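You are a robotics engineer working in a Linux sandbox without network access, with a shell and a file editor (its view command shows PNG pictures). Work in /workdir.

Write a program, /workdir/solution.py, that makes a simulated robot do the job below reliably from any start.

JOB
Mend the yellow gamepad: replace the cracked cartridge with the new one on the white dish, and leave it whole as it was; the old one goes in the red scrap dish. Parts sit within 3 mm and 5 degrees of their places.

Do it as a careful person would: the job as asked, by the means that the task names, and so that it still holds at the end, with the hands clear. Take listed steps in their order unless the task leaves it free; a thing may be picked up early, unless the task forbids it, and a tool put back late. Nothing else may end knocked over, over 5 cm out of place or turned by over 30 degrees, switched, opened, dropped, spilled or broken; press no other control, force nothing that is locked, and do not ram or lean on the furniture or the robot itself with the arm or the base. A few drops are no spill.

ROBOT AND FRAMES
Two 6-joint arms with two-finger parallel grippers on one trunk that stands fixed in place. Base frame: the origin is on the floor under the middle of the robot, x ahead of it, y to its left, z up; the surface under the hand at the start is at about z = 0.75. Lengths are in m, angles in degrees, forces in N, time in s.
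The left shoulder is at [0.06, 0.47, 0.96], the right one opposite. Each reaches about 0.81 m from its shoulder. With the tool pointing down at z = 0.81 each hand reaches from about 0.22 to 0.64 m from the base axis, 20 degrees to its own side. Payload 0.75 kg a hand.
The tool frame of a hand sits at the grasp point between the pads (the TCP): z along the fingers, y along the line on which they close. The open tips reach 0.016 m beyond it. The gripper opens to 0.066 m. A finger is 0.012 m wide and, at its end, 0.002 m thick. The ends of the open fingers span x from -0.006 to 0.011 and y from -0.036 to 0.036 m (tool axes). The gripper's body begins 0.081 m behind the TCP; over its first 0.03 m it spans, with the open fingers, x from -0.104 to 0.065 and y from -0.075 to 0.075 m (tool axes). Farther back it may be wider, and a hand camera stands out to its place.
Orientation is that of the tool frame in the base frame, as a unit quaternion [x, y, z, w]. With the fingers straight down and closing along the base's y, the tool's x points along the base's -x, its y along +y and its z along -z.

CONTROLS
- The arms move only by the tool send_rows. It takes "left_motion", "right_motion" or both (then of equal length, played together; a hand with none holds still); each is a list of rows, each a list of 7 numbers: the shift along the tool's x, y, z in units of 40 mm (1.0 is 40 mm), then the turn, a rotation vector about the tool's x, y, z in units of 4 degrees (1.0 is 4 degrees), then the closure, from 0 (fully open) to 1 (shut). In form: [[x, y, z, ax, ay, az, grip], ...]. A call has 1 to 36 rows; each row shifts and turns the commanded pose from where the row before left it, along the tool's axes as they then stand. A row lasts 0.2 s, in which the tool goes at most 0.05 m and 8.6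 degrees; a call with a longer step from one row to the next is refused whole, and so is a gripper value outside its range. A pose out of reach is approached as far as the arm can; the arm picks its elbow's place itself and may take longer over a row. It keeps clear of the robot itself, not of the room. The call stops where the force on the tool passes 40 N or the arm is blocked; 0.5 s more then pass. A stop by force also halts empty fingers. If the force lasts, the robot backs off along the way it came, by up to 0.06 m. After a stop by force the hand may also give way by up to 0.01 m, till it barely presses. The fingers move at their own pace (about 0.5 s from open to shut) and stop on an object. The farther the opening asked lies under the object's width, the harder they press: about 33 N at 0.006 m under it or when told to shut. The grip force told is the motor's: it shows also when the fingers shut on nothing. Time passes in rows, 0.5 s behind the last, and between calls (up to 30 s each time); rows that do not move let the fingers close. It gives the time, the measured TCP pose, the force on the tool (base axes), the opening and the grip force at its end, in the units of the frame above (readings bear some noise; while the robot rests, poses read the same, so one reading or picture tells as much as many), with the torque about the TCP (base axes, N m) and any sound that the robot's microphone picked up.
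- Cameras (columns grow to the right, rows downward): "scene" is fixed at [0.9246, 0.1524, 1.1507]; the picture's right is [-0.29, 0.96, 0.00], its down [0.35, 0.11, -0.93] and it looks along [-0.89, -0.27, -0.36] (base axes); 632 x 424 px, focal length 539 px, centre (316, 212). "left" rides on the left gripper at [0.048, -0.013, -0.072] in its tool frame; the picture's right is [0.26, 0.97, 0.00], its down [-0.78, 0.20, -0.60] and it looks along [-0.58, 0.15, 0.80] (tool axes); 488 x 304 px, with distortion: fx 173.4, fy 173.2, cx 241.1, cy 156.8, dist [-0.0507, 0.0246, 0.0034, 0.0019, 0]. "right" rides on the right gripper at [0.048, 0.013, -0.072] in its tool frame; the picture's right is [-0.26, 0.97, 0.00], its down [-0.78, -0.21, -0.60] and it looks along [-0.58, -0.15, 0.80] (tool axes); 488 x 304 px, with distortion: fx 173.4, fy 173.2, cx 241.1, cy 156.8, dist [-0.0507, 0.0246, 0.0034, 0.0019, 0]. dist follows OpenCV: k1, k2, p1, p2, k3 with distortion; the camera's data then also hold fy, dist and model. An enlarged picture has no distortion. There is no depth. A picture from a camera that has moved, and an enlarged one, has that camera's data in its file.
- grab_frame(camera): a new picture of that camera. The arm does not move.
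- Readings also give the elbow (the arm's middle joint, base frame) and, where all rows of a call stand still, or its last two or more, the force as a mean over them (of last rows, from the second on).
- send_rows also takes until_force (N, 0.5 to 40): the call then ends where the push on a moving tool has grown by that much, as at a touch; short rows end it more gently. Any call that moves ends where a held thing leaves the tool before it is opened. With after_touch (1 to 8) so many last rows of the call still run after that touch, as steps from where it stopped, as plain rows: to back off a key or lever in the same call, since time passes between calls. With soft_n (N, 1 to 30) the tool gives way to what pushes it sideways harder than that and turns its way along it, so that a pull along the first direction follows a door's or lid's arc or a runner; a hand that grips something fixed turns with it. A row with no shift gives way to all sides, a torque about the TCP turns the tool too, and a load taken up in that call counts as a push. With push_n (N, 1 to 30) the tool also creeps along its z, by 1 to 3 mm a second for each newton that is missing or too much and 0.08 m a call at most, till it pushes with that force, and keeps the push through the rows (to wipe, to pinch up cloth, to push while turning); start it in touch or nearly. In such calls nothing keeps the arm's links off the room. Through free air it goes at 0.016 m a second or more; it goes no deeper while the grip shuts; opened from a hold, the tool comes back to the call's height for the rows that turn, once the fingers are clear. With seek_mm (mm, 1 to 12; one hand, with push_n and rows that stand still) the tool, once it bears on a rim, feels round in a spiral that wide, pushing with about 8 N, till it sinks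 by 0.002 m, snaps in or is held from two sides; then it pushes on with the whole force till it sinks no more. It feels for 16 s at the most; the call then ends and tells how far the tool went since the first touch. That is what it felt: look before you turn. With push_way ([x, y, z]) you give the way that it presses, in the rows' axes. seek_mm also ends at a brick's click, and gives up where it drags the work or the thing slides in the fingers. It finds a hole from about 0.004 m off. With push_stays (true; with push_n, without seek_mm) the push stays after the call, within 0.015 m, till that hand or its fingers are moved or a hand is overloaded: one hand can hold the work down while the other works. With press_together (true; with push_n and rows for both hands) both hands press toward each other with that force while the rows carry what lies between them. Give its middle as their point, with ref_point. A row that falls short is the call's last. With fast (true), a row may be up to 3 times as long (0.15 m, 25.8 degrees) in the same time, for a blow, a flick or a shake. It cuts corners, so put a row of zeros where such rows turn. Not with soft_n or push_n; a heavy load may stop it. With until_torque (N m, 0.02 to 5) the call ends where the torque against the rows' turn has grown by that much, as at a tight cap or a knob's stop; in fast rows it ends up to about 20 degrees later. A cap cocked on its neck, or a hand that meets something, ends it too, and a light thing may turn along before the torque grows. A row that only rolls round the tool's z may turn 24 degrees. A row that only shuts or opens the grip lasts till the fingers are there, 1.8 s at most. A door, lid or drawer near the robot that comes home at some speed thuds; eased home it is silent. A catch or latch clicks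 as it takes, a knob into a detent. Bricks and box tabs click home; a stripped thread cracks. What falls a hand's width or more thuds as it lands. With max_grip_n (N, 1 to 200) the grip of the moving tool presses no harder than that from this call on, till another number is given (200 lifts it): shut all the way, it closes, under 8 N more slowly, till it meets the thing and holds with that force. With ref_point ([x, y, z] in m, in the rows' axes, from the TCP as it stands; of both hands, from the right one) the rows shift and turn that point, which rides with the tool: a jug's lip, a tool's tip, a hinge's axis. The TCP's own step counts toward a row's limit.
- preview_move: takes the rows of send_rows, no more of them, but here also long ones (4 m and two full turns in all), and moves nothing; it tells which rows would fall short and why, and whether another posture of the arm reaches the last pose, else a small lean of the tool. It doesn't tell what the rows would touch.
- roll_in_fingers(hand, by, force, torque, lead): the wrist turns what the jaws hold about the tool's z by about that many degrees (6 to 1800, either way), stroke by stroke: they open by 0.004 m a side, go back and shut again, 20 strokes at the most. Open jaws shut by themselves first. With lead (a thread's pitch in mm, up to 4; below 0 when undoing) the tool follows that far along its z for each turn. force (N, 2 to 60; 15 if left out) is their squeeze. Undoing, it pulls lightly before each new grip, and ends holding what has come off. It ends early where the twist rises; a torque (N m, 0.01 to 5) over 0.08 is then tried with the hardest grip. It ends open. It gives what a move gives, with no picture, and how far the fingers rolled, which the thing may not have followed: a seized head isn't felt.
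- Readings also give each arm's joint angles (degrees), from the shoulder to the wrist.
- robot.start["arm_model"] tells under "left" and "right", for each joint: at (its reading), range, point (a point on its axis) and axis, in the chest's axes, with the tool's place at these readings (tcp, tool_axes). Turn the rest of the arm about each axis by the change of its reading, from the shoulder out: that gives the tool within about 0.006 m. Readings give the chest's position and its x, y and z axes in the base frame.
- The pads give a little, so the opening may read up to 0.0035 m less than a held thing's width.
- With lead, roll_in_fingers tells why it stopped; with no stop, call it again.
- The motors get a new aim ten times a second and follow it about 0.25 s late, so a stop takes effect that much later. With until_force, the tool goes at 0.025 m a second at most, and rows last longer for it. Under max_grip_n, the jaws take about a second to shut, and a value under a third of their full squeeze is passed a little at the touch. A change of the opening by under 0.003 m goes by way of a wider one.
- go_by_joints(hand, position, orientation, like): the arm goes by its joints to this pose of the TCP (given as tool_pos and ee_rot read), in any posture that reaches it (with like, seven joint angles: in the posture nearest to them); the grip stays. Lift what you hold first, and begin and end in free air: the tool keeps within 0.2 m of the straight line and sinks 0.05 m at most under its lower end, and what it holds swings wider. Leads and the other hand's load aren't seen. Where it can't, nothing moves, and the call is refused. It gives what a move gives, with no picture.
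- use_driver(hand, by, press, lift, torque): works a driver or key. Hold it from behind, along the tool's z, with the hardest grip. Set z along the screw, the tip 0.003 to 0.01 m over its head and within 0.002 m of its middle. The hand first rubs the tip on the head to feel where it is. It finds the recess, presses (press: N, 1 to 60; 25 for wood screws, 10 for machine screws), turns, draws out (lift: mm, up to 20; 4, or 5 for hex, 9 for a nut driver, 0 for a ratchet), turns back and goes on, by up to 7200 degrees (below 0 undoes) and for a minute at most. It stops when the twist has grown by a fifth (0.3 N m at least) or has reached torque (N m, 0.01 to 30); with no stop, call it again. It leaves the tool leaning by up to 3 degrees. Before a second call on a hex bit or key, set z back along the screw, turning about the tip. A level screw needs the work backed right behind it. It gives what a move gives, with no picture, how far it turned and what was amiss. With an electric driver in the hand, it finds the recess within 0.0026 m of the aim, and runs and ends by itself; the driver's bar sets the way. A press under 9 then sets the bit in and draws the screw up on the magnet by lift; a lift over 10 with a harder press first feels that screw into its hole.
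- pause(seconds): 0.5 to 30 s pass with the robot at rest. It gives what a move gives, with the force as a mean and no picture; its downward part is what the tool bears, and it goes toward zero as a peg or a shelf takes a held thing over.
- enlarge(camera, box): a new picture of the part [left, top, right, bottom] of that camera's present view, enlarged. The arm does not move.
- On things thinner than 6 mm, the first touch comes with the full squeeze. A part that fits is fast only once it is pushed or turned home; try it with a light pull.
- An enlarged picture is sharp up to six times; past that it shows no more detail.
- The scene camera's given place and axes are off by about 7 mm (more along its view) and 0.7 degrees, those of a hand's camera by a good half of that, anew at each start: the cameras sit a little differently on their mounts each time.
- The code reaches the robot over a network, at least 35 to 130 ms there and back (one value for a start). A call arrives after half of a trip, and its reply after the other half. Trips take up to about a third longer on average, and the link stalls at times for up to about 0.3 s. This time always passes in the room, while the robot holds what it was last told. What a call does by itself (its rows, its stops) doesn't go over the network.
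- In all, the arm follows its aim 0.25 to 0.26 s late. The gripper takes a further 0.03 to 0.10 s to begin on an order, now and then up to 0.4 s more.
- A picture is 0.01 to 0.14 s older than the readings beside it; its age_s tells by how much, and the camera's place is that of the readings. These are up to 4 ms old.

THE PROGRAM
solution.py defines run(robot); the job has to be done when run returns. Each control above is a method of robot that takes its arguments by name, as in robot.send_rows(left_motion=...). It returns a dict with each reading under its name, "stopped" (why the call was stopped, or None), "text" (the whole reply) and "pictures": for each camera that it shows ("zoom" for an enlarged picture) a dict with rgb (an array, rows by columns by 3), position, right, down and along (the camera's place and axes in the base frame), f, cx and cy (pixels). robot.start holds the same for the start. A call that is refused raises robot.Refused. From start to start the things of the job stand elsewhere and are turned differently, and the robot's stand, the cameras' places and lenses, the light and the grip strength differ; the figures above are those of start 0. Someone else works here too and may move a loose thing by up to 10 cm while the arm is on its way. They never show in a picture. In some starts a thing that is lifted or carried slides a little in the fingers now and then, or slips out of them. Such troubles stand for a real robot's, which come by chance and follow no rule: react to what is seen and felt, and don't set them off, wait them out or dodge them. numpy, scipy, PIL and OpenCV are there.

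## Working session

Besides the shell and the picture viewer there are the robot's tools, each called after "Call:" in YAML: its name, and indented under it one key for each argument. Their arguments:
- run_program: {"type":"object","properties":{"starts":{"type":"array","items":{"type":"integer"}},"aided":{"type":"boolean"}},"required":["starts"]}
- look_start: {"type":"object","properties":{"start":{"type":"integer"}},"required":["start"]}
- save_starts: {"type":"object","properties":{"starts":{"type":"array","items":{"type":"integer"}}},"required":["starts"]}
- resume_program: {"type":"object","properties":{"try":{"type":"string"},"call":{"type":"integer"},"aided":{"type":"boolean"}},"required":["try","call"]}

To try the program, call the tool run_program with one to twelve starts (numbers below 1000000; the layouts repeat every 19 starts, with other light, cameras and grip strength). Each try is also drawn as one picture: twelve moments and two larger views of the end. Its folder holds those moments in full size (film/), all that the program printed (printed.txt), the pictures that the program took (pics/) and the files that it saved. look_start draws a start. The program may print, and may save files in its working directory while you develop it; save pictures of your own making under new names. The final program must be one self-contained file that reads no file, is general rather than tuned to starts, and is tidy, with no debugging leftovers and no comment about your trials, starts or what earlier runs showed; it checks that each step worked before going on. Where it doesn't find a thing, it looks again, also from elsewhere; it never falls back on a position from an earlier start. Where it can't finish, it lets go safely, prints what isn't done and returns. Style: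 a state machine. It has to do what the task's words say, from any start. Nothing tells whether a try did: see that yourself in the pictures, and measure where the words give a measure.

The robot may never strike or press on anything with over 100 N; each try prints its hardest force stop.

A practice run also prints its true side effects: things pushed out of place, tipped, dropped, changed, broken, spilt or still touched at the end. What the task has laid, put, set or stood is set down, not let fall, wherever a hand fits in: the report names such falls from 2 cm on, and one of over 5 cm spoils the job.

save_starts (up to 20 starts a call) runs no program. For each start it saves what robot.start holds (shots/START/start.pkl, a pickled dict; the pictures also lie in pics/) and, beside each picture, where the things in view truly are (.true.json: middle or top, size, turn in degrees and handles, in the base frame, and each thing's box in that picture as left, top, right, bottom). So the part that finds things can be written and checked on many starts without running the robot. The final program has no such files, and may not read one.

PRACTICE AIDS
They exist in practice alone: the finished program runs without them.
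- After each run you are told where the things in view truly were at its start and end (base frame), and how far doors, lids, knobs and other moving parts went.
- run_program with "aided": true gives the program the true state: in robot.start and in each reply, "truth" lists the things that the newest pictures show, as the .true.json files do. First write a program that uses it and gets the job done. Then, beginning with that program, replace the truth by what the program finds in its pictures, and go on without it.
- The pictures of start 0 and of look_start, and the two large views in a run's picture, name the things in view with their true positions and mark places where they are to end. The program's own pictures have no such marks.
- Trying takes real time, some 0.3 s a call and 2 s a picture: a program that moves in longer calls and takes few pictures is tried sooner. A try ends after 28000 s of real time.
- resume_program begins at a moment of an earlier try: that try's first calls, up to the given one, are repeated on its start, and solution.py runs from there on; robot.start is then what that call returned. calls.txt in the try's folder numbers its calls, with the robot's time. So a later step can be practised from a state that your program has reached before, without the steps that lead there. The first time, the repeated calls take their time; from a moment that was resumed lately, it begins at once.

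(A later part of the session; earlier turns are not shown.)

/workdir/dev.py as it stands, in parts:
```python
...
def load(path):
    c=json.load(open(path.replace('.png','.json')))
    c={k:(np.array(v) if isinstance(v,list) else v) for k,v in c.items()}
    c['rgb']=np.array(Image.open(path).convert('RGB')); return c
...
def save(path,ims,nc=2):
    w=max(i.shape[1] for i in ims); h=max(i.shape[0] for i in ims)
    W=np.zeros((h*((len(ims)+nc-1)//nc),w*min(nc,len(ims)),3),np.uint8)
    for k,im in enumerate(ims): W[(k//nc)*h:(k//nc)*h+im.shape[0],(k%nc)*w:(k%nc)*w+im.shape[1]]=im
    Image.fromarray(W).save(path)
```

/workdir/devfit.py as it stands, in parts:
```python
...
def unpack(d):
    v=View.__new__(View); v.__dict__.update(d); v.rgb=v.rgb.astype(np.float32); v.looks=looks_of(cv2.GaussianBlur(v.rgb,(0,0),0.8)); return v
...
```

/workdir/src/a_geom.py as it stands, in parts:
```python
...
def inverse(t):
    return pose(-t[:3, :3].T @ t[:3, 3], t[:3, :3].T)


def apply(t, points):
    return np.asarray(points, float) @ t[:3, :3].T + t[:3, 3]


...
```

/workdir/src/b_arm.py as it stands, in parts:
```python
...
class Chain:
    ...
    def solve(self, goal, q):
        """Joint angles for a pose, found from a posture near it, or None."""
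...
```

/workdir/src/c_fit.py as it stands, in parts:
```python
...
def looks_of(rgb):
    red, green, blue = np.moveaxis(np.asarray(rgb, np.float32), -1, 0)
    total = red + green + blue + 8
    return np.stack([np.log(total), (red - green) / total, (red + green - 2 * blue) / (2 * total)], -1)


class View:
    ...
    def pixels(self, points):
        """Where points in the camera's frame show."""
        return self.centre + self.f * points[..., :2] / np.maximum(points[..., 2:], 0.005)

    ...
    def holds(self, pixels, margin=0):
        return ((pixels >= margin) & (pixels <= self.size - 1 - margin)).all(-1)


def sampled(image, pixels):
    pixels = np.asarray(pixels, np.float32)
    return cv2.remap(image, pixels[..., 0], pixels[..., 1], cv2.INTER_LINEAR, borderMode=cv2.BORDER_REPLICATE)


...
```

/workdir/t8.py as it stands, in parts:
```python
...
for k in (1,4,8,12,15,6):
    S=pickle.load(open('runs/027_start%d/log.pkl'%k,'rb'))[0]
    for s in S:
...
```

View /workdir/tmp/a.png

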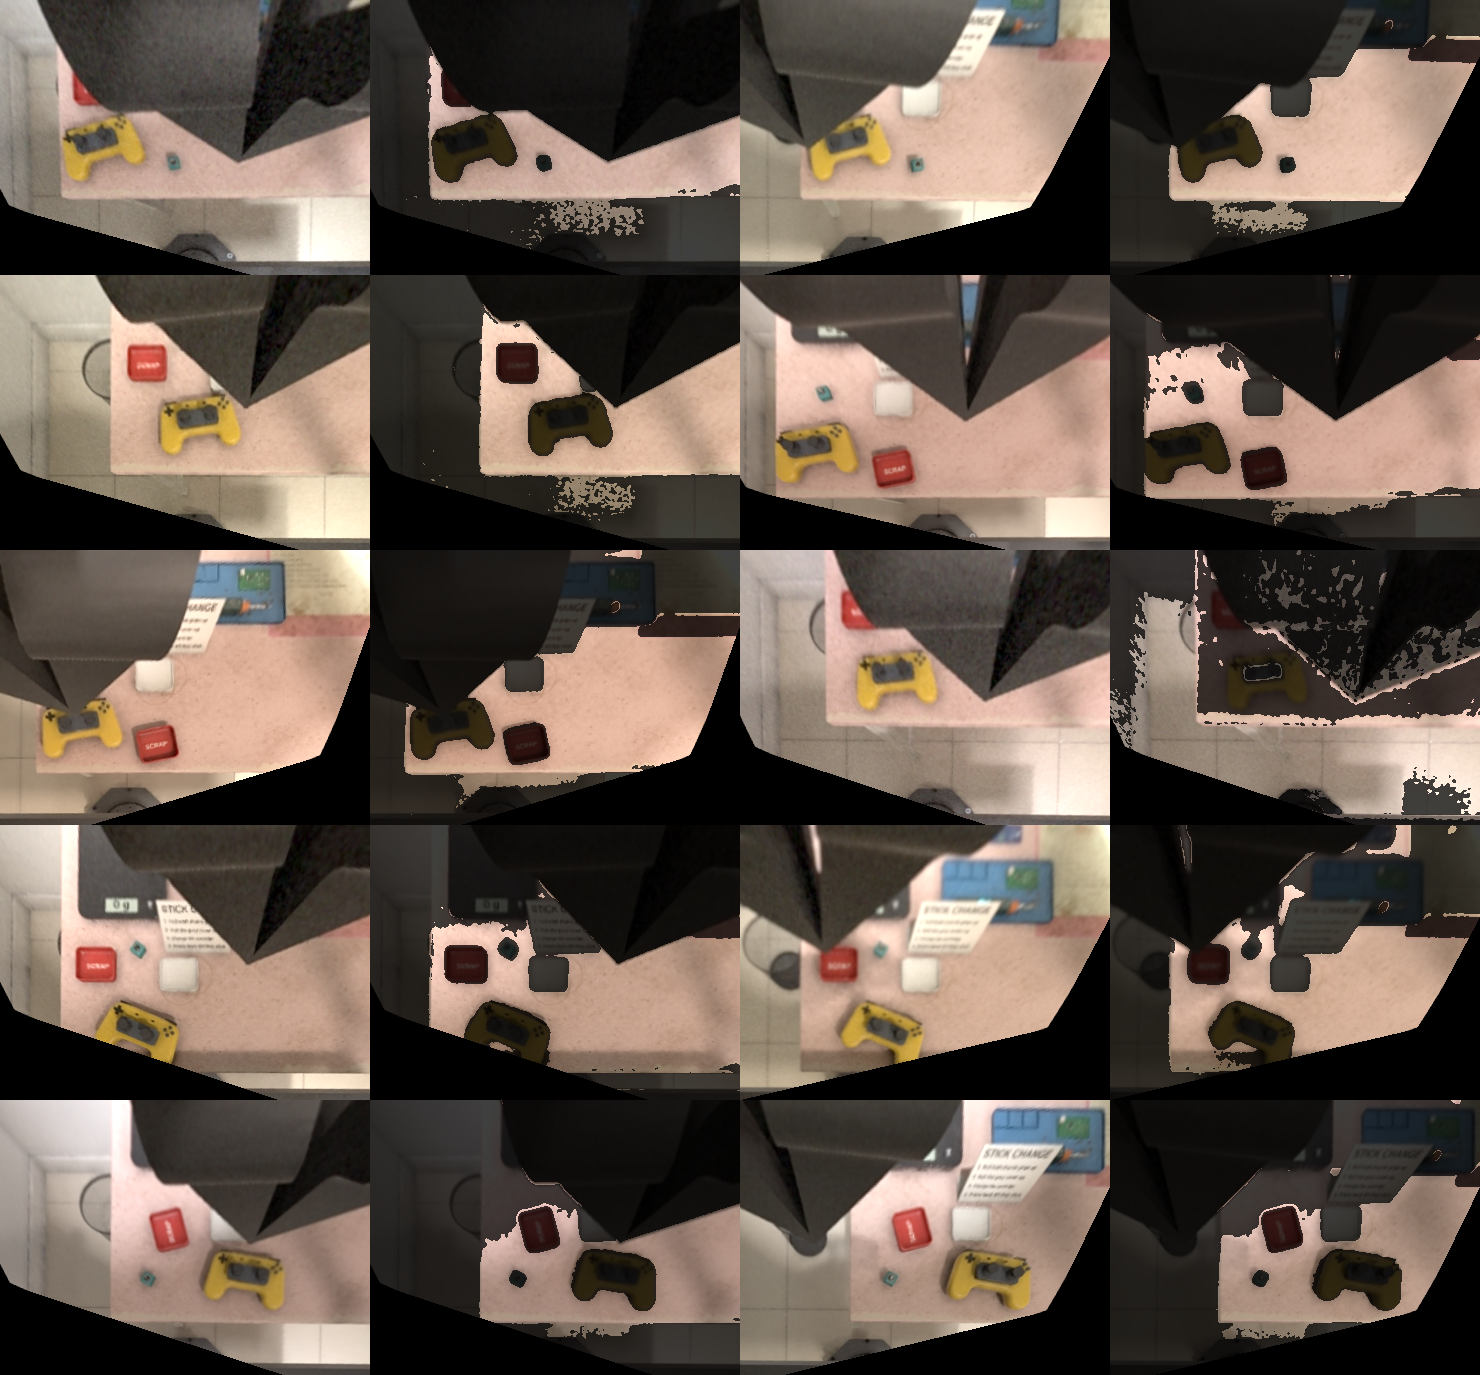

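```bash
cd /workdir && cat > t9.py <<'E'
from devfit import *
import sys
ims=[]
xs=np.arange(0.15,0.70,0.002); ys=np.arange(-0.42,0.32,0.002)
G=np.stack(np.meshgrid(xs,ys,indexing='ij'),-1); G=np.dstack([G,np.full(G.shape[:2],0.75)])
for k in (1,4,8,12,15,6):
    S=pickle.load(open('runs/027_start%d/log.pkl'%k,'rb'))[0]
    for i,s in enumerate(S):
        if s['tag']=='wide' and S[i+1]['share']>0.6:
            v=unpack(s['view']); cam=s['pad']@inverse(S[i+1]['fit'])@s['cam']
            px=v.pixels(apply(inverse(cam),G)); rgb=sampled(v.rgb,px)*v.holds(px)[...,None]
            L=looks_of(cv2.GaussianBlur(rgb,(0,0),1.5)); m=L[...,1]-L[...,2]/1.5
            im=cv2.applyColorMap(np.uint8(np.clip((m+0.03)/0.12,0,1)*255),cv2.COLORMAP_TURBO)[...,::-1].copy(); im[L[...,0]<4.5]=0
            im=np.ascontiguousarray(im[::-1,::-1]); cv2.putText(im,'%d %s'%(k,s['side']),(2,14),0,0.5,(255,255,255),1); ims.append(im)
save('tmp/a.png',ims,5)
E
python t9.py
```

```text
(no output)
```

View /workdir/tmp/a.png

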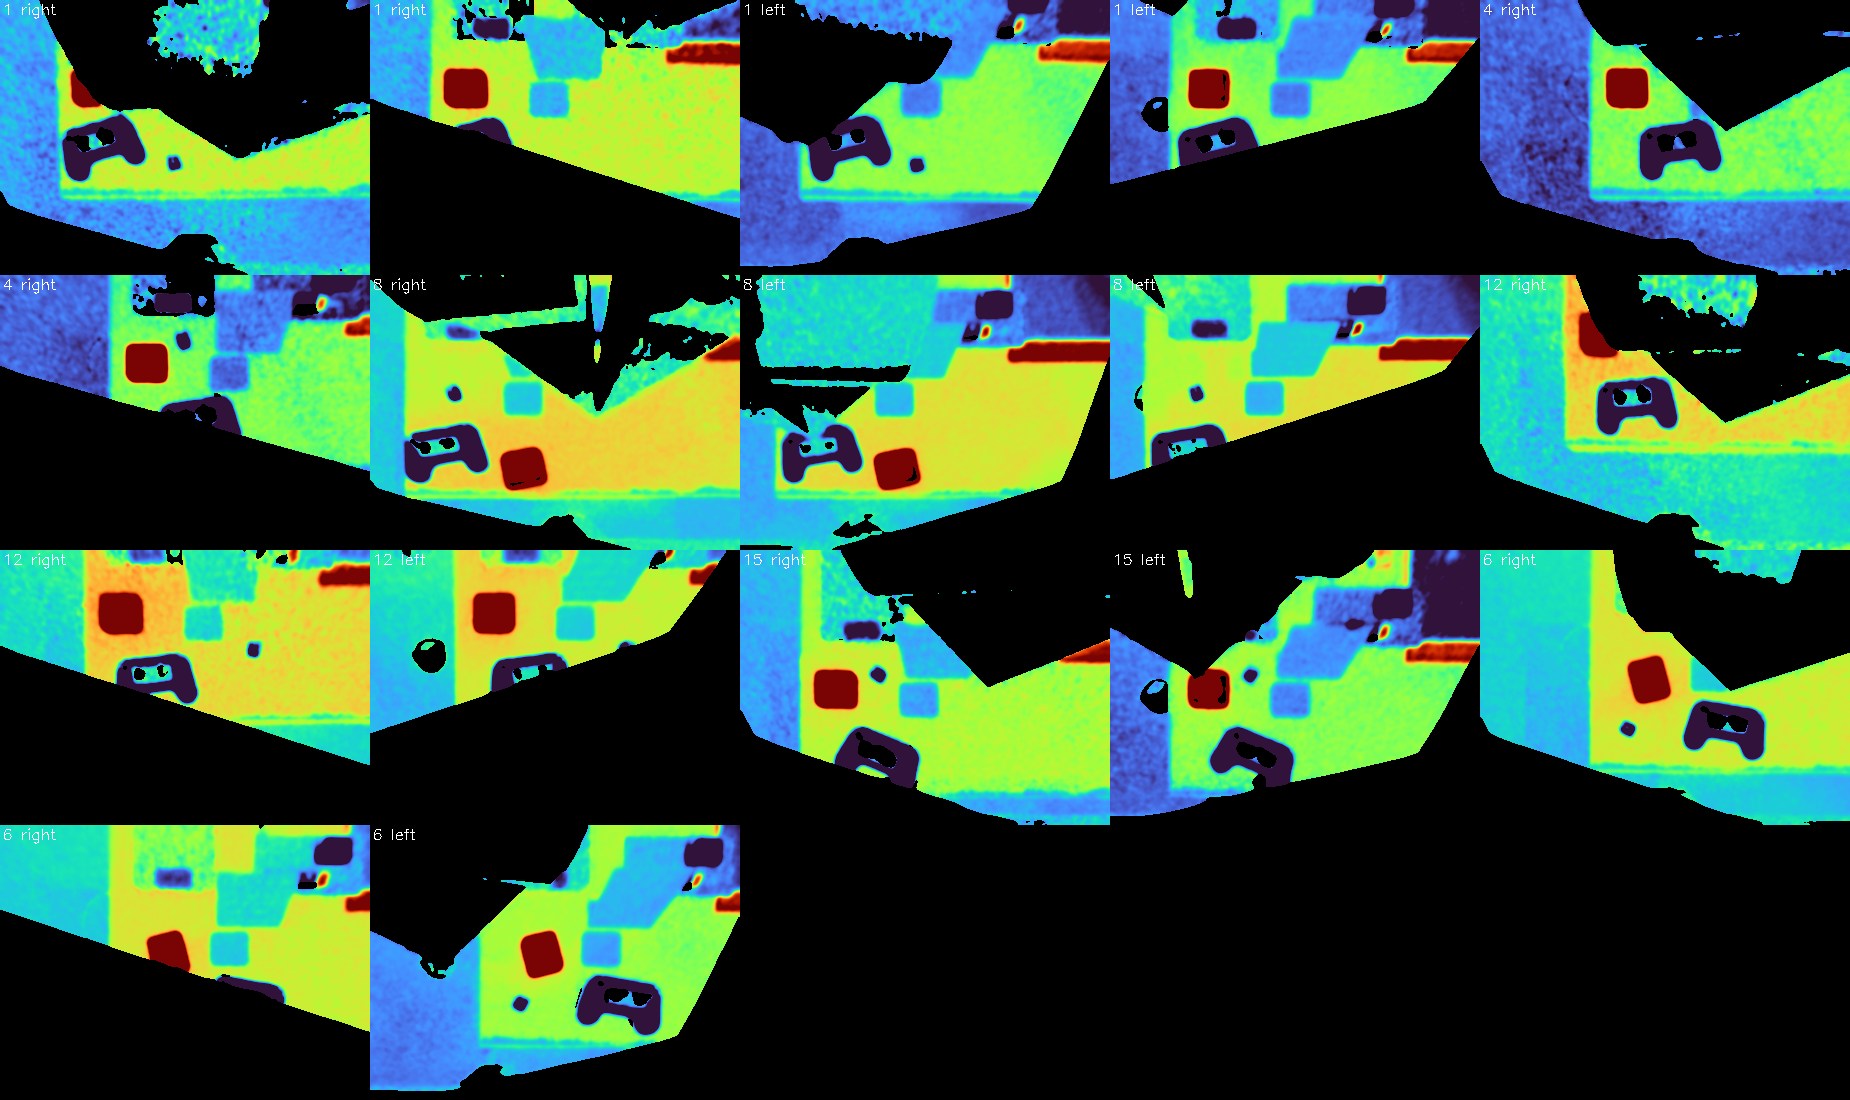

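```bash
cd /workdir && python - <<'E'
from dev import *
def tri(obs):
    A=np.zeros((3,3)); b=np.zeros(3)
    for k,(u,v) in obs:
        c=load('shots/%d/pics/000_scene.png'%k); d=c['along']+c['right']*(u-c['cx'])/c['f']+c['down']*(v-c['cy'])/c['f']; d/=np.linalg.norm(d)
        M=np.eye(3)-np.outer(d,d); A+=M; b+=M@c['position']
    return np.linalg.solve(A,b).round(3).tolist()
print(tri([(0,(38,197)),(14,(117,166)),(12,(248,134))]),tri([(0,(40,223)),(14,(119,191)),(12,(251,156))]))
E
df -h /workdir | tail -1; du -sh runs; grep -h "text\|stopped" -m3 runs/026_start3/*.txt | head; ls runs/026_start3
```

```text
[0.228, -0.547, 0.848] [0.216, -0.564, 0.791]
/dev/vda        252G  2.0G   80G   3% /
499M	runs
calls.txt
film
film.png
log.pkl
pics
printed.txt
solution.py
```

```bash
cd /workdir; ls; cat lib.sh mk.sh; wc -l src/*; cat src/a_geom.py src/b_arm.py
```

```text
__pycache__
base0.py
dev.py
devfit.py
kin.py
lib.sh
mk.sh
pics
runs
shots
solution.py
src
start0
t1.py
t2.py
t3.py
t4.py
t5.py
t6.py
t7.py
t8.py
t9.py
tile.py
tmp
vz.py
#!/bin/bash
./mk.sh src/a_geom.py src/b_arm.py src/c_fit.py src/d_shapes.py src/e_hand.py src/x_dev.py "$@"
#!/bin/bash
# usage: mk.sh part1 part2 ... -> solution.py
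cat "$@" > solution.py
python -m py_compile solution.py && wc -l solution.py
   89 src/a_geom.py
  170 src/b_arm.py
  236 src/c_fit.py
   71 src/d_shapes.py
   39 src/e_hand.py
   34 src/x_dev.py
  639 total
import cv2
import numpy as np
from scipy import ndimage
from scipy.interpolate import CubicSpline

MM = 0.001
UP = np.array([0.0, 0.0, 1.0])


# ---------------------------------------------------------------- geometry

def unit(v):
    v = np.asarray(v, float)
    return v / np.maximum(np.linalg.norm(v, axis=-1, keepdims=True), 1e-12)


def rotation(vector):
    return cv2.Rodrigues(np.asarray(vector, float))[0]


def turn_of(matrix):
    """Rotation vector of a rotation matrix, exact also for tiny angles."""
    m = matrix[:3, :3]
    v = np.array([m[2, 1] - m[1, 2], m[0, 2] - m[2, 0], m[1, 0] - m[0, 1]]) / 2
    sine, cosine = np.linalg.norm(v), (np.trace(m) - 1) / 2
    if sine < 1e-4:
        return v if cosine > 0 else cv2.Rodrigues(np.ascontiguousarray(m))[0].ravel()
    return v * np.arctan2(sine, cosine) / sine


def pose(position=(0, 0, 0), matrix=None):
    t = np.eye(4)
    t[:3, 3] = position
    if matrix is not None:
        t[:3, :3] = matrix
    return t


def flat_pose(x, y, z, yaw):
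    return pose((x, y, z), rotation([0, 0, yaw]))


def inverse(t):
    return pose(-t[:3, :3].T @ t[:3, 3], t[:3, :3].T)


def apply(t, points):
    return np.asarray(points, float) @ t[:3, :3].T + t[:3, 3]


def shifted(t, shift):
    return pose(t[:3, 3] + shift, t[:3, :3])


def gap_between(a, b):
    """Shift and turn (base axes) that take pose a to pose b."""
    return np.r_[b[:3, 3] - a[:3, 3], turn_of(b[:3, :3] @ a[:3, :3].T)]


def stepped(t, step):
    return pose(t[:3, 3] + step[:3], rotation(step[3:]) @ t[:3, :3])


def yaw_of(t):
    return np.arctan2(t[1, 0], t[0, 0])


def tilt_of(t):
    return np.degrees(np.arccos(np.clip(t[2, 2], -1, 1)))


def wrapped(angle, period=2 * np.pi):
    return (angle + period / 2) % period - period / 2


def from_quaternion(q):
    q = unit(q) * (1 if q[3] >= 0 else -1)
    return rotation(unit(q[:3]) * 2 * np.arctan2(np.linalg.norm(q[:3]), q[3]))


def to_quaternion(t):
    v = turn_of(t)
    angle = np.linalg.norm(v)
    return [*(unit(v) * np.sin(angle / 2)), np.cos(angle / 2)]


def tool_axes(heading, lean):
    """Tool pointing down, its x toward the heading, the wrist leaning away from the heading."""
    return rotation([0, 0, heading]) @ rotation([0, -lean, 0]) @ np.diag([1.0, -1.0, -1.0])


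# ---------------------------------------------------------------- arms

class Trouble(Exception):
    """A step did not work out."""


class Chain:
    """Kinematics of one arm, in the base frame; angles in radians."""

    JOINTS = [0, 1, 3, 4, 5, 6]

    def __init__(self, model, chest):
        self.zero = np.radians(model["at"])[self.JOINTS]
        self.limits = np.radians(model["range"])[self.JOINTS]
        self.points = np.array(model["point"])[self.JOINTS] + chest
        self.axes = unit(np.array(model["axis"])[self.JOINTS])
        u, _, vt = np.linalg.svd(np.array(model["tool_axes"]).T)
        self.tool = pose(np.array(model["tcp"]) + chest, u @ vt)
        self.shoulder = self.points[1]
        self.hand_length = np.linalg.norm(self.points[4] - self.tool[:3, 3])

    def forward(self, q):
        """The tool's pose and the Jacobian."""
        t, points, axes = np.eye(4), [], []
        for point, axis, angle in zip(self.points, self.axes, q - self.zero):
            points.append(apply(t, point))
            axes.append(t[:3, :3] @ axis)
            r = rotation(axis * angle)
            t = t @ pose(point - r @ point, r)
        t = t @ self.tool
        return t, np.c_[np.cross(axes, t[:3, 3] - np.array(points)), axes].T

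    def solve(self, goal, q):
        """Joint angles for a pose, found from a posture near it, or None."""
        q = np.array(q)
        for _ in range(30):
            t, jacobian = self.forward(q)
            error = gap_between(t, goal)
            if np.abs(error).max() < 1e-5:
                return q
            step = np.linalg.solve(jacobian.T @ jacobian + 1e-6 * np.eye(6), jacobian.T @ error)
            q += step * min(1.0, 0.4 / np.abs(step).max())
        return None

    def posture(self, goal, margin=0.0):
        """Joint angles for a pose with the elbow up and the wrist unflipped, or None."""
        wrist = goal[:3, 3] - self.hand_length * goal[:3, 2] - self.shoulder
        if np.linalg.norm(wrist) > 0.595:
            return None
        q = self.zero.copy()
        known = self.tool[:3, 3] - self.hand_length * self.tool[:3, 2] - self.shoulder
        swing = wrapped(np.arctan2(wrist[1], wrist[0]) - np.arctan2(known[1], known[0]))
        q[0] += swing * self.axes[0, 2]
        q[5] += wrapped(yaw_of(goal) - yaw_of(self.tool) - swing) * np.sign(self.axes[5, 2])
        q = self.solve(goal, q)
        if q is None:
            return None
        q[5] = wrapped(q[5])
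        return q if q[4] > 0.2 and self.allows(q, margin) else None

    def allows(self, q, margin=0.0):
        return bool(np.all((q >= self.limits[:, 0] + margin) & (q <= self.limits[:, 1] - margin)))

    def stretch(self, goal):
        """Distance from the shoulder to the wrist."""
        return np.linalg.norm(goal[:3, 3] - self.hand_length * goal[:3, 2] - self.shoulder)


class Arm:
    """Moves one arm in straight lines, leading each joint by its sag and its friction."""

    SCATTER = np.radians([0.08, 0.1, 0.12, 0.2, 0.2, 0.2])

    def __init__(self, robot, side, heard):
        self.robot, self.side, self.heard = robot, side, heard
        self.chain = Chain(robot.start["arm_model"][side], np.array(robot.start["chest position"]))
        self.sag = np.radians([0, -1.0, -0.2, 0, -0.15, 0])
        self.friction = np.radians([0.2, 0.7, 0.48, 0.22, 0.3, 0.27])
        self.doubt = np.array([np.diag([0.6 * f, 0.3 * f]) ** 2 for f in self.friction])
        self.closure = 0.0
        self.take(robot.start)
        self.command = self.chain.forward(self.q + self.sag)[0]

    def take(self, reply):
        """Notes the readings of a reply."""
        side = self.side
        self.pose = pose(reply[side + "_tool_pos"], from_quaternion(np.array(reply[side + "_ee_rot"])))
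        self.gap = reply[side + "_finger_gap"]
        self.force = np.array(reply[side + "_contact_force"])
        told = np.radians(reply[side + "_joint angles"])[Chain.JOINTS]
        t, jacobian = self.chain.forward(told)
        rows = np.r_[jacobian / np.repeat([0.04 * MM, 8e-4], 3)[:, None], np.eye(6) / 5e-4]
        errors = np.r_[gap_between(t, self.pose) / np.repeat([0.04 * MM, 8e-4], 3), np.zeros(6)]
        self.q = told + np.linalg.lstsq(rows, errors, rcond=None)[0]
        self.pose = self.chain.forward(self.q)[0]
        self.stopped = reply["stopped"]
        self.heard += [line[7:] for line in reply["text"].split("\n") if line.startswith("heard: ")]

    def send(self, commands, **options):
        """Plays commanded poses, one a row."""
        rows = []
        for goal in commands:
            way = gap_between(self.command, goal)
            count = int(max(np.linalg.norm(way[:3]) / 0.048, np.linalg.norm(way[3:]) / 0.145)) + 1
            for part in [stepped(self.command, way * (k + 1) / count) for k in range(count)]:
                step = inverse(self.command) @ part
                rows.append([*(step[:3, 3] / 0.04), *(np.degrees(turn_of(step)) / 4), self.closure])
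                self.command = part
        for first in range(0, len(rows), 36):
            motion = {self.side + "_motion": np.array(rows[first:first + 36]).tolist()}
            self.take(self.robot.send_rows(**motion, **options))
            if self.stopped:
                self.command = self.chain.forward(self.q + self.sag)[0]
                return

    def align(self):
        """Makes the commanded pose known exactly; for free air."""
        goal = self.chain.forward(self.q + self.sag)[0]
        self.take(self.robot.go_by_joints(hand=self.side, position=goal[:3, 3].tolist(),
                                          orientation=[float(v) for v in to_quaternion(goal)]))
        self.command = goal

    def line(self, goal, speed):
        """Joint angles along the straight line to a pose, one set a row."""
        way = gap_between(self.pose, goal)
        count = int(max(1, np.ceil(np.linalg.norm(way[:3]) / (0.2 * speed)), np.ceil(np.linalg.norm(way[3:]) / 0.1)))
        path = [self.q]
        for k in range(1, count + 1):
            q = self.chain.solve(stepped(self.pose, way * k / count), path[-1])
            if q is None:
                raise Trouble("a pose is out of the %s arm's reach" % self.side)
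            path.append(q)

    def play(self, path, **options):
        """Follows joint angles, each joint led by its friction; at the end the lead is taken off."""
        sense = np.clip(np.diff(path, axis=0) / np.radians(0.02), -1, 1)
        aims = [path[0] + sense[0] * self.friction, *(path[1:] + sense * self.friction)]
        self.send([self.chain.forward(q + self.sag)[0] for q in [*aims, aims[-1], path[-1]]], **options)
        return sense[-1]

    def move(self, goal, speed=0.12, free=True):
        """Goes straight to a pose; in free air it learns sag and friction from where it comes to rest."""
        path = self.line(goal, speed)
        sense = self.play(path)
        if free and not self.stopped:
            self.learn(path, sense)

    def swing(self, goal):
        """Goes to a pose by turning all joints evenly; for an empty hand, high above the table."""
        q = self.chain.posture(goal)
        if q is None:
            raise Trouble("a pose is out of the %s arm's reach" % self.side)
        count = int(np.max(np.abs(q - self.q) / [0.07, 0.07, 0.07, 0.12, 0.1, 0.13])) + 1
        path = np.linspace(self.q, q, count + 1)
        sense = self.play(path)
        if not self.stopped:
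            self.learn(path, sense)

    def learn(self, path, sense):
        self.doubt[:, 0, 0] += (0.4 * np.linalg.norm((path[-1] - path[0])[:3]) * self.friction) ** 2 + np.radians(0.01) ** 2
        for j, short in enumerate(path[-1] - self.q):
            if abs(sense[j]) == 1:
                row = np.array([1, sense[j]])
                gain = self.doubt[j] @ row / (row @ self.doubt[j] @ row + self.SCATTER[j] ** 2)
                self.doubt[j] -= np.outer(gain, row @ self.doubt[j])
                self.sag[j] += gain[0] * short
                self.friction[j] = max(self.friction[j] + gain[1] * short, 0.0)
```

```bash
cd /workdir; cat src/c_fit.py src/d_shapes.py src/e_hand.py
```

```text
# ---------------------------------------------------------------- fitting shapes to pictures

# What a material looks like: log brightness, red against green, yellow against blue.
LOOKS = {
    "table": (5.7, 0.13, 0.11), "yellow": (5.6, 0.14, 0.39), "grey": (4.9, 0.00, -0.01),
    "black": (4.3, 0.04, 0.06), "teal": (5.0, -0.35, -0.13), "brown": (5.0, 0.14, 0.26),
    "metal": (5.6, 0.04, 0.07), "red": (5.0, 0.60, 0.33), "white": (6.0, 0.03, 0.06),
    "shade": (4.9, 0.14, 0.39), "steel": (5.3, 0.04, 0.05),
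}
LOOK_SCATTER = np.array([0.30, 0.035, 0.035])


def looks_of(rgb):
    red, green, blue = np.moveaxis(np.asarray(rgb, np.float32), -1, 0)
    total = red + green + blue + 8
    return np.stack([np.log(total), (red - green) / total, (red + green - 2 * blue) / (2 * total)], -1)


class View:
    """A picture without distortion, and where its camera is told to be."""

    def __init__(self, picture):
        self.rgb = np.asarray(picture["rgb"], np.float32)
        self.f, self.centre = picture["f"], np.array([picture["cx"], picture["cy"]])
        u, _, vt = np.linalg.svd(np.c_[picture["right"], picture["down"], picture["along"]])
        self.told = pose(picture["position"], u @ vt)
        self.size = np.array(self.rgb.shape[1::-1])
        if "dist" in picture:
            lens = np.array([[self.f, 0, self.centre[0]], [0, picture["fy"], self.centre[1]], [0, 0, 1]])
            plain = np.array([[self.f, 0, self.centre[0]], [0, self.f, self.centre[1]], [0, 0, 1]])
            self.rgb = cv2.undistort(self.rgb, lens, np.array(picture["dist"], float), None, plain)
        self.looks = looks_of(cv2.GaussianBlur(self.rgb, (0, 0), 0.8))

    def pixels(self, points):
        """Where points in the camera's frame show."""
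        return self.centre + self.f * points[..., :2] / np.maximum(points[..., 2:], 0.005)

    def rays(self, pixels):
        flat = (np.asarray(pixels, float) - self.centre) / self.f
        return np.concatenate([flat, np.ones_like(flat[..., :1])], -1)

    def holds(self, pixels, margin=0):
        return ((pixels >= margin) & (pixels <= self.size - 1 - margin)).all(-1)


def sampled(image, pixels):
    pixels = np.asarray(pixels, np.float32)
    return cv2.remap(image, pixels[..., 0], pixels[..., 1], cv2.INTER_LINEAR, borderMode=cv2.BORDER_REPLICATE)


class Solid:
    """A convex piece of one material; trust says how much its outline counts in a fit."""

    def __init__(self, material, points, trust=1.0, on=None):
        self.material, self.points, self.trust, self.on = material, np.asarray(points) * MM, trust, on

    def outline(self, t):
        """Its outline's corners, in its own frame, for a pose t in the camera's frame."""
        seen = apply(t, self.points)
        flat = seen[:, :2] / np.maximum(seen[:, 2:], 0.005)
        return self.points[cv2.convexHull(np.float32(flat * 1000), returnPoints=False).ravel()]


class Pillow(Solid):
    """A slab whose edges are rounded, given by the middle line of the upper rounding."""

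    def __init__(self, material, line, low, high, radius, trust):
        super().__init__(material, np.c_[line, np.full(len(line), high)], trust)
        self.drop, self.radius = (high - low) * MM, radius * MM
        self.along = unit(np.roll(self.points, -1, 0) - np.roll(self.points, 1, 0))

    def outline(self, t):
        eye = inverse(t)[:3, 3]
        outward = np.cross(self.along, UP)
        centres = self.points - np.outer(((eye - self.points) * outward).sum(1) > 0, UP * self.drop)
        normals = unit(np.cross(self.along, eye - centres))
        return centres + self.radius * unit(np.cross(self.along, eye - centres - self.radius * normals))


class Edges:
    """Points on the visible outlines of one body, with the change of look expected across each."""

    def __init__(self, view, solids, t, behind=(), ahead=(), spacing=5.0):
        order = [(s, u) for group, u in (*behind, (solids, t), *ahead) for s in group]
        first = sum(len(group) for group, _ in behind)
        labels = np.zeros(view.size[::-1], np.uint8)
        rims = []
        for k, (solid, u) in enumerate(order):
            rims.append(solid.outline(u))
            corners = np.int32(np.clip(view.pixels(apply(u, rims[-1])), -3e4, 3e4) * 16)
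            cv2.fillPoly(labels, [corners], k + 1, shift=4)
            if k >= first + len(solids):
                cv2.polylines(labels, [corners], True, k + 1, 5, shift=4)
        looks = np.array([LOOKS["table"]] + [LOOKS[solid.material] for solid, _ in order])
        parts = []
        for k in range(first, first + len(solids)):
            solid, rim = order[k][0], np.r_[rims[k], rims[k][:1]]
            corners = view.pixels(apply(t, rim))
            run = np.r_[0, np.cumsum(np.linalg.norm(np.diff(corners, axis=0), axis=1))]
            if not solid.trust or not 12 < run[-1] < 2e4:
                continue
            at = np.linspace(0, run[-1], int(max(10, run[-1] / spacing)), endpoint=False)
            scaled = np.c_[rim, np.ones(len(rim))] / np.maximum(apply(t, rim)[:, 2:], 0.005)
            spots = (np.stack([np.interp((at + d) % run[-1], run, c) for c in scaled.T], 1) for d in (0, -1.5, 1.5))
            points, before, after = (spot[:, :3] / spot[:, 3:] for spot in spots)
            pixels = view.pixels(apply(t, points))
            along = view.pixels(apply(t, after)) - view.pixels(apply(t, before))
            normals = unit(along)[:, ::-1] * (1, -1) * np.sign(cv2.contourArea(np.float32(corners), True))
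            probes = np.rint(pixels[:, None] + np.array([-1.8, 1.8, 3.5])[:, None] * normals[:, None]).astype(int)
            probes = np.clip(probes, 0, view.size - 1)
            inner, outer, farther = labels[probes[..., 1], probes[..., 0]].T
            change = looks[k + 1] - (looks[outer] if solid.on is None else np.tile(LOOKS[solid.on], (len(at), 1)))
            keep = view.holds(pixels, 4) & (inner == k + 1) & (outer <= k) & (farther == outer)
            keep &= np.abs(change).any(1) & (np.linalg.norm(along, axis=1) > 2.6)
            parts.append([a[keep] for a in (points, pixels, normals, change, np.full(len(at), solid.trust),
                                            np.full(len(at), k - first), np.arange(len(at)))])
        if not parts:
            parts = [[np.zeros((0, n)) for n in (3, 2, 2, 3)] + [np.zeros(0, int)] * 3]
        self.points, self.pixels, self.normals, change, self.trust, self.solid, self.rank = map(np.concatenate, zip(*parts))
        self.filter = change / LOOK_SCATTER ** 2 / np.sum((change / LOOK_SCATTER) ** 2, 1, keepdims=True)
        self.view = view

    def response(self, reach):
        """How much of the expected change shows at each step along the normals."""
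        steps = np.arange(-reach - 2, reach + 2.1, 0.5)
        spots = self.pixels[:, None] + steps[:, None] * self.normals[:, None]
        looks = sampled(self.view.looks, spots)
        change = looks[:, :-8] - looks[:, 8:]
        share = np.einsum("nsk,nk->ns", change, self.filter)
        return steps[4:-4], np.minimum(share, 1.0 + 0.1 * share)

    def search(self, reach):
        """Offsets of the edges found along the normals, and which were found."""
        steps, share = self.response(reach)
        best = np.argmax(share * (1 - 0.3 * (steps / (reach + 1)) ** 2), 1)
        strength, offset = share[np.arange(len(best)), best], steps[best]
        near = np.arange(-3.5, 3.6, 0.5)
        along = self.normals[:, ::-1] * (1, -1)
        for _ in range(2):
            spots = self.pixels[:, None] + (offset[:, None] + near)[..., None] * self.normals[:, None]
            colours = sum(sampled(self.view.rgb, spots + d * along[:, None]) for d in (-1.2, 0, 1.2))
            across = colours[:, :3].mean(1) - colours[:, -3:].mean(1)
            slope = np.maximum(np.einsum("nsk,nk->ns", colours[:, :-2] - colours[:, 2:], across), 0) ** 2 + 1e-9
            offset = offset + (slope * near[1:-1]).sum(1) / slope.sum(1)
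        return offset, (strength > 0.3) & (np.abs(offset) < reach + 1)

    def best_shift(self, reach):
        """The shift in the picture that lays the outlines best on edges."""
        stride = max(2, reach // 14)
        grid = np.arange(-reach, reach + 1, stride)
        shifts = np.stack(np.meshgrid(grid, grid), -1).reshape(-1, 2)
        some = slice(None, None, max(1, len(self.pixels) // 160))
        looks = cv2.GaussianBlur(self.view.looks, (0, 0), stride * 0.6)
        spots = self.pixels[some, None] + shifts
        side = (1.5 + stride) * self.normals[some, None]
        share = np.einsum("nsk,nk->ns", sampled(looks, spots - side) - sampled(looks, spots + side), self.filter[some])
        score = np.sqrt(self.trust[some]) @ np.clip(share, -0.3, 0.8)
        return shifts[np.argmax(score * (1 - 0.15 * (shifts ** 2).sum(1) / reach ** 2))]


class Fit:
    """The pose of a body that lays its outlines on the edges in one or more views.

    Each shot is (view, the camera's pose, solids, bodies behind, bodies ahead); all poses are in one frame.
    The guess counts by its spread: three shifts and three turns along the given axes, about the pivot.
    """

    def __init__(self, shots, guess, spread, reach=0.003, axes=np.eye(3), pivot=(0, 0, 0), start=None):
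        self.shots, self.pivot = shots, np.asarray(pivot, float)
        frame = np.kron(np.eye(2), axes)
        self.prior = frame @ np.diag(1 / np.asarray(spread, float) ** 2) @ frame.T
        self.guess = guess @ pose(self.pivot)
        self.pose = guess if start is None else start
        view, camera = shots[0][:2]
        depth = apply(inverse(camera) @ self.pose, self.pivot)[2]
        self.scale = depth / view.f
        span = int(reach / self.scale)
        if span > 6:
            edges = self.edges(shots[0])
            if len(edges.points):
                shift = np.r_[edges.best_shift(span) * self.scale, 0]
                self.pose = shifted(self.pose, camera[:3, :3] @ shift)
        for pixels in ([min(12, span)] if span > 6 else []) + [6, 4, 3, 2]:
            self.refine(pixels)

    def edges(self, shot):
        view, camera, solids, behind, ahead = shot
        back = inverse(camera)
        return Edges(view, solids, back @ self.pose, *([(s, back @ t) for s, t in bodies] for bodies in (behind, ahead)))

    def refine(self, reach):
        sets = []
        for shot in self.shots:
            edges = self.edges(shot)
            if len(edges.points):
                offset, found = edges.search(reach)
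                sets.append((edges, shot[1], edges.pixels + offset[:, None] * edges.normals, found))
        self.sets, self.share, self.count, self.variance = sets, 0.0, 0, np.linalg.inv(self.prior)
        if not sets:
            return
        trust = np.concatenate([edges.trust for edges, *_ in sets])
        found = np.concatenate([s[3] for s in sets])
        for width in (reach * 0.6, reach * 0.4, max(0.6, reach * 0.25)):
            middle = self.pose @ pose(self.pivot)
            rows, errors = [], []
            for edges, camera, marks, _ in sets:
                points = apply(self.pose, edges.points)
                seen = apply(inverse(camera), points)
                errors.append(((marks - edges.view.pixels(seen)) * edges.normals).sum(1))
                slope = np.c_[edges.normals, -(edges.normals * seen[:, :2]).sum(1) / seen[:, 2]]
                slope = (slope * edges.view.f / seen[:, 2:]) @ camera[:3, :3].T
                rows.append(np.c_[slope, np.cross(points - middle[:3, 3], slope)])
            rows, errors = np.concatenate(rows), np.concatenate(errors)
            weights = found * trust / (1 + (errors / width) ** 2) / 1.5 ** 2
            self.variance = np.linalg.inv((rows.T * weights) @ rows + self.prior)
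            step = self.variance @ (rows.T @ (weights * errors) + self.prior @ gap_between(middle, self.guess))
            self.pose = stepped(middle, step) @ pose(-self.pivot)
        self.errors = errors - rows @ step
        self.good = found & (np.abs(self.errors) < 1.5)
        self.solid = np.concatenate([edges.solid for edges, *_ in sets])
        self.count = int(self.good.sum())
        self.share = float(trust @ self.good / trust.sum())


def ring(x, y, z, radius, count=28):
    angles = np.linspace(0, 2 * np.pi, count, endpoint=False)
    return np.c_[x + radius * np.cos(angles), y + radius * np.sin(angles), np.full(count, z)]


def oblong(x, y, z, half_x, half_y, radius):
    angles = np.linspace(0, np.pi / 2, 6)
    corner = np.c_[half_x - radius + radius * np.cos(angles), half_y - radius + radius * np.sin(angles)]
    flat = np.concatenate([corner * signs for signs in ((1, 1), (-1, 1), (-1, -1), (1, -1))])
    return np.c_[flat + (x, y), np.full(len(flat), z)]


# ---------------------------------------------------------------- shapes (mm)

TIP = np.array([2.5, 0.0, 16.0]) * MM      # middle between the fingertips, in the tool frame
STICK = 22.0                               # either stick's distance from the gamepad's middle
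PAD_TOP = 26.5
PAD_HALF = [[0, -23.9], [14, -23.8], [26.7, -24.8], [33.4, -28.5], [37.8, -38.1], [44.1, -48.9], [56, -53.4],
            [69.4, -49.5], [76.3, -36.1], [74.9, -20], [72, 0], [69.1, 18], [64.7, 30.8], [55.6, 37], [42, 39.4],
            [20, 39.9], [0, 39.8]]


def prism(material, shape, low, high, trust=1.0, on=None):
    return Solid(material, np.r_[shape + (0, 0, low), shape + (0, 0, high)], trust, on)


def finger_solids(gap):
    tip = np.array([[-4.96, -0.06, 16], [4.96, -0.06, 16], [4.96, 1.69, 16], [-4.96, 1.69, 16]])
    root = np.array([[-14.5, 2.59, -10], [11, 2.59, -10], [9.96, 13.45, -10], [-12.5, 13.45, -10]])
    wedge = np.r_[tip, tip + (root - tip) * 76 / 26]
    knee = np.array([[18, 4, -37], [18, 22, -37], [32, 5, -46], [32, 26, -46], [32, 7, -62], [32, 30, -62],
                     [-25, 8, -62], [-25, 30, -62]])
    return [Solid("black", (points + (TIP[0] / MM, gap / MM / 2, 0)) * (1, side, 1), trust)
            for side in (1, -1) for points, trust in ((wedge, 1), (knee, 0))]


def pad_outline(count=160):
    half = np.array(PAD_HALF)
    full = np.r_[half, half[-2::-1] * (-1, 1)]
    run = np.r_[0, np.cumsum(np.linalg.norm(np.diff(full, axis=0), axis=1))]
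    curve, at = CubicSpline(run, full, bc_type="periodic"), np.linspace(0, run[-1], count, endpoint=False)
    return curve(at), unit(curve(at, 1))[:, ::-1] * (1, -1)


def shell_solids():
    """The gamepad's shell and buttons: origin on the table between the sticks, x toward the four buttons."""
    outline, outward = pad_outline()
    solids = [Pillow("yellow", outline - 7.84 * outward, 12.3, PAD_TOP - 7.84, 7.84, 0.3)]
    solids += [prism("black", oblong(-51.18, 22.03, 0, *half, 0.5), PAD_TOP, 29.4) for half in ((8.88, 2.9), (2.9, 8.88))]
    solids += [prism("grey", ring(51.18 + x, 21.55 + y, 0, 3.63), PAD_TOP, 28.8)
               for x, y in ((7.51, 0), (-7.51, 0), (0, 7.51), (0, -7.51))]
    return solids + [prism("black", oblong(x, 27.76, 0, 3.22, 1.64, 1.3), PAD_TOP, 27.1) for x in (16.05, -16.05)]


def socket_solids():
    """An empty socket with its contacts; origin in the middle of its floor."""
    return [prism("shade", oblong(0, 0, 0, 11.3, 11.3, 0.1), 7.0, 7.0)] + [
        prism("yellow", ring(x, y, 0, 1.36), 0, 0) for x in (-5, 0, 5) for y in (-5, 0, 5)]


def cartridge_solids(material, sunk=0.0):
    square = oblong(0, 0, 0, 11.03, 11.03, 1.5)
    return [prism(material, square, sunk, 14.3, 0.2), prism(material, square, 13.3, 14.3),
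            prism("steel", ring(0, 0, 0, 7.47), 14.95, 15.25), prism("black", ring(0, 0, 0, 5.47), 15.25, 15.25),
            prism("steel", ring(0, 0, 0, 2.18), 16.2, 27.5, 0), prism("metal", ring(0, 0, 0, 2.18), 26.5, 27.5, 0.5)]


def cover_solids(holes=None):
    side = oblong(0, 0, 0, 38.05, 14.93, 5.85)
    top = np.r_[side + (0, 0, 9.3), side + (0, 0, 10.3), oblong(0, 0, 10.85, 37.5, 14.39, 5.3)]
    return [prism("grey", side, 0, 9.8, 0.2), Solid("grey", top)] + [
        prism(holes or "black", ring(x, 0, 0, 6.39), 10.85, 10.85, 1.0 if holes else 0) for x in (-STICK, STICK)]


def grip_solids():
    cap = np.r_[ring(0, 0, 13.0, 9.72), ring(0, 0, 16.4, 9.72), ring(0, 0, 16.8, 9.36)]
    return [prism("black", ring(0, 0, 0, 10.5), 0, 1.1), prism("black", ring(0, 0, 0, 7.5), 1, 13, 0), Solid("black", cap)]


def moved(solids, x, z):
    return [Solid(s.material, s.points / MM + (x, 0, z), s.trust, s.on) for s in solids]


# ---------------------------------------------------------------- hands

class Hand(Arm):
    """An arm with its gripper and its camera."""

    def __init__(self, robot, side, heard):
        super().__init__(robot, side, heard)
        picture = robot.start["pictures"][side]
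        self.lens = picture["f"], np.array([picture["cx"], picture["cy"]]), np.array(picture["rgb"].shape[1::-1])
        self.told_mount = inverse(self.pose) @ View(picture).told
        self.mount = self.told_mount

    def open_to(self, gap, **options):
        self.closure = float(np.clip(1 - gap / 0.066, 0, 1))
        self.send([self.command], **options)

    def view(self, point, width):
        """An enlarged picture that shows so much round a point, and its camera's pose."""
        f, centre, size = self.lens
        seen = apply(inverse(self.pose @ self.mount), point)
        half = size / 2 * np.clip(width / seen[2] * f / size[0], 1 / 6, 1)
        middle = np.clip(centre + f * seen[:2] / seen[2], half, size - half)
        box = [int(round(v)) for v in (*(middle - half), *(middle + half))]
        view = View(self.robot.enlarge(camera=self.side, box=box)["pictures"]["zoom"])
        return view, view.told @ inverse(self.told_mount) @ self.mount

    def calibrate(self):
        """Finds from the fingers' outlines how the camera truly sits on the hand."""
        shots = []
        for gap in (0.060, 0.036):
            self.open_to(gap)
            view = self.view(apply(self.pose, TIP - (0, 0, 0.006)), 0.11)[0]
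            shots.append((view, self.told_mount, finger_solids(self.gap), [], []))
        fit = Fit(shots, np.eye(4), [4 * MM] * 3 + [0.005] * 3, reach=0.012, pivot=TIP)
        fit = Fit(shots, np.eye(4), [4 * MM] * 3 + [0.005] * 3, reach=0.003, pivot=TIP, start=fit.pose)
        self.mount = inverse(fit.pose) @ self.told_mount
        return fit
```

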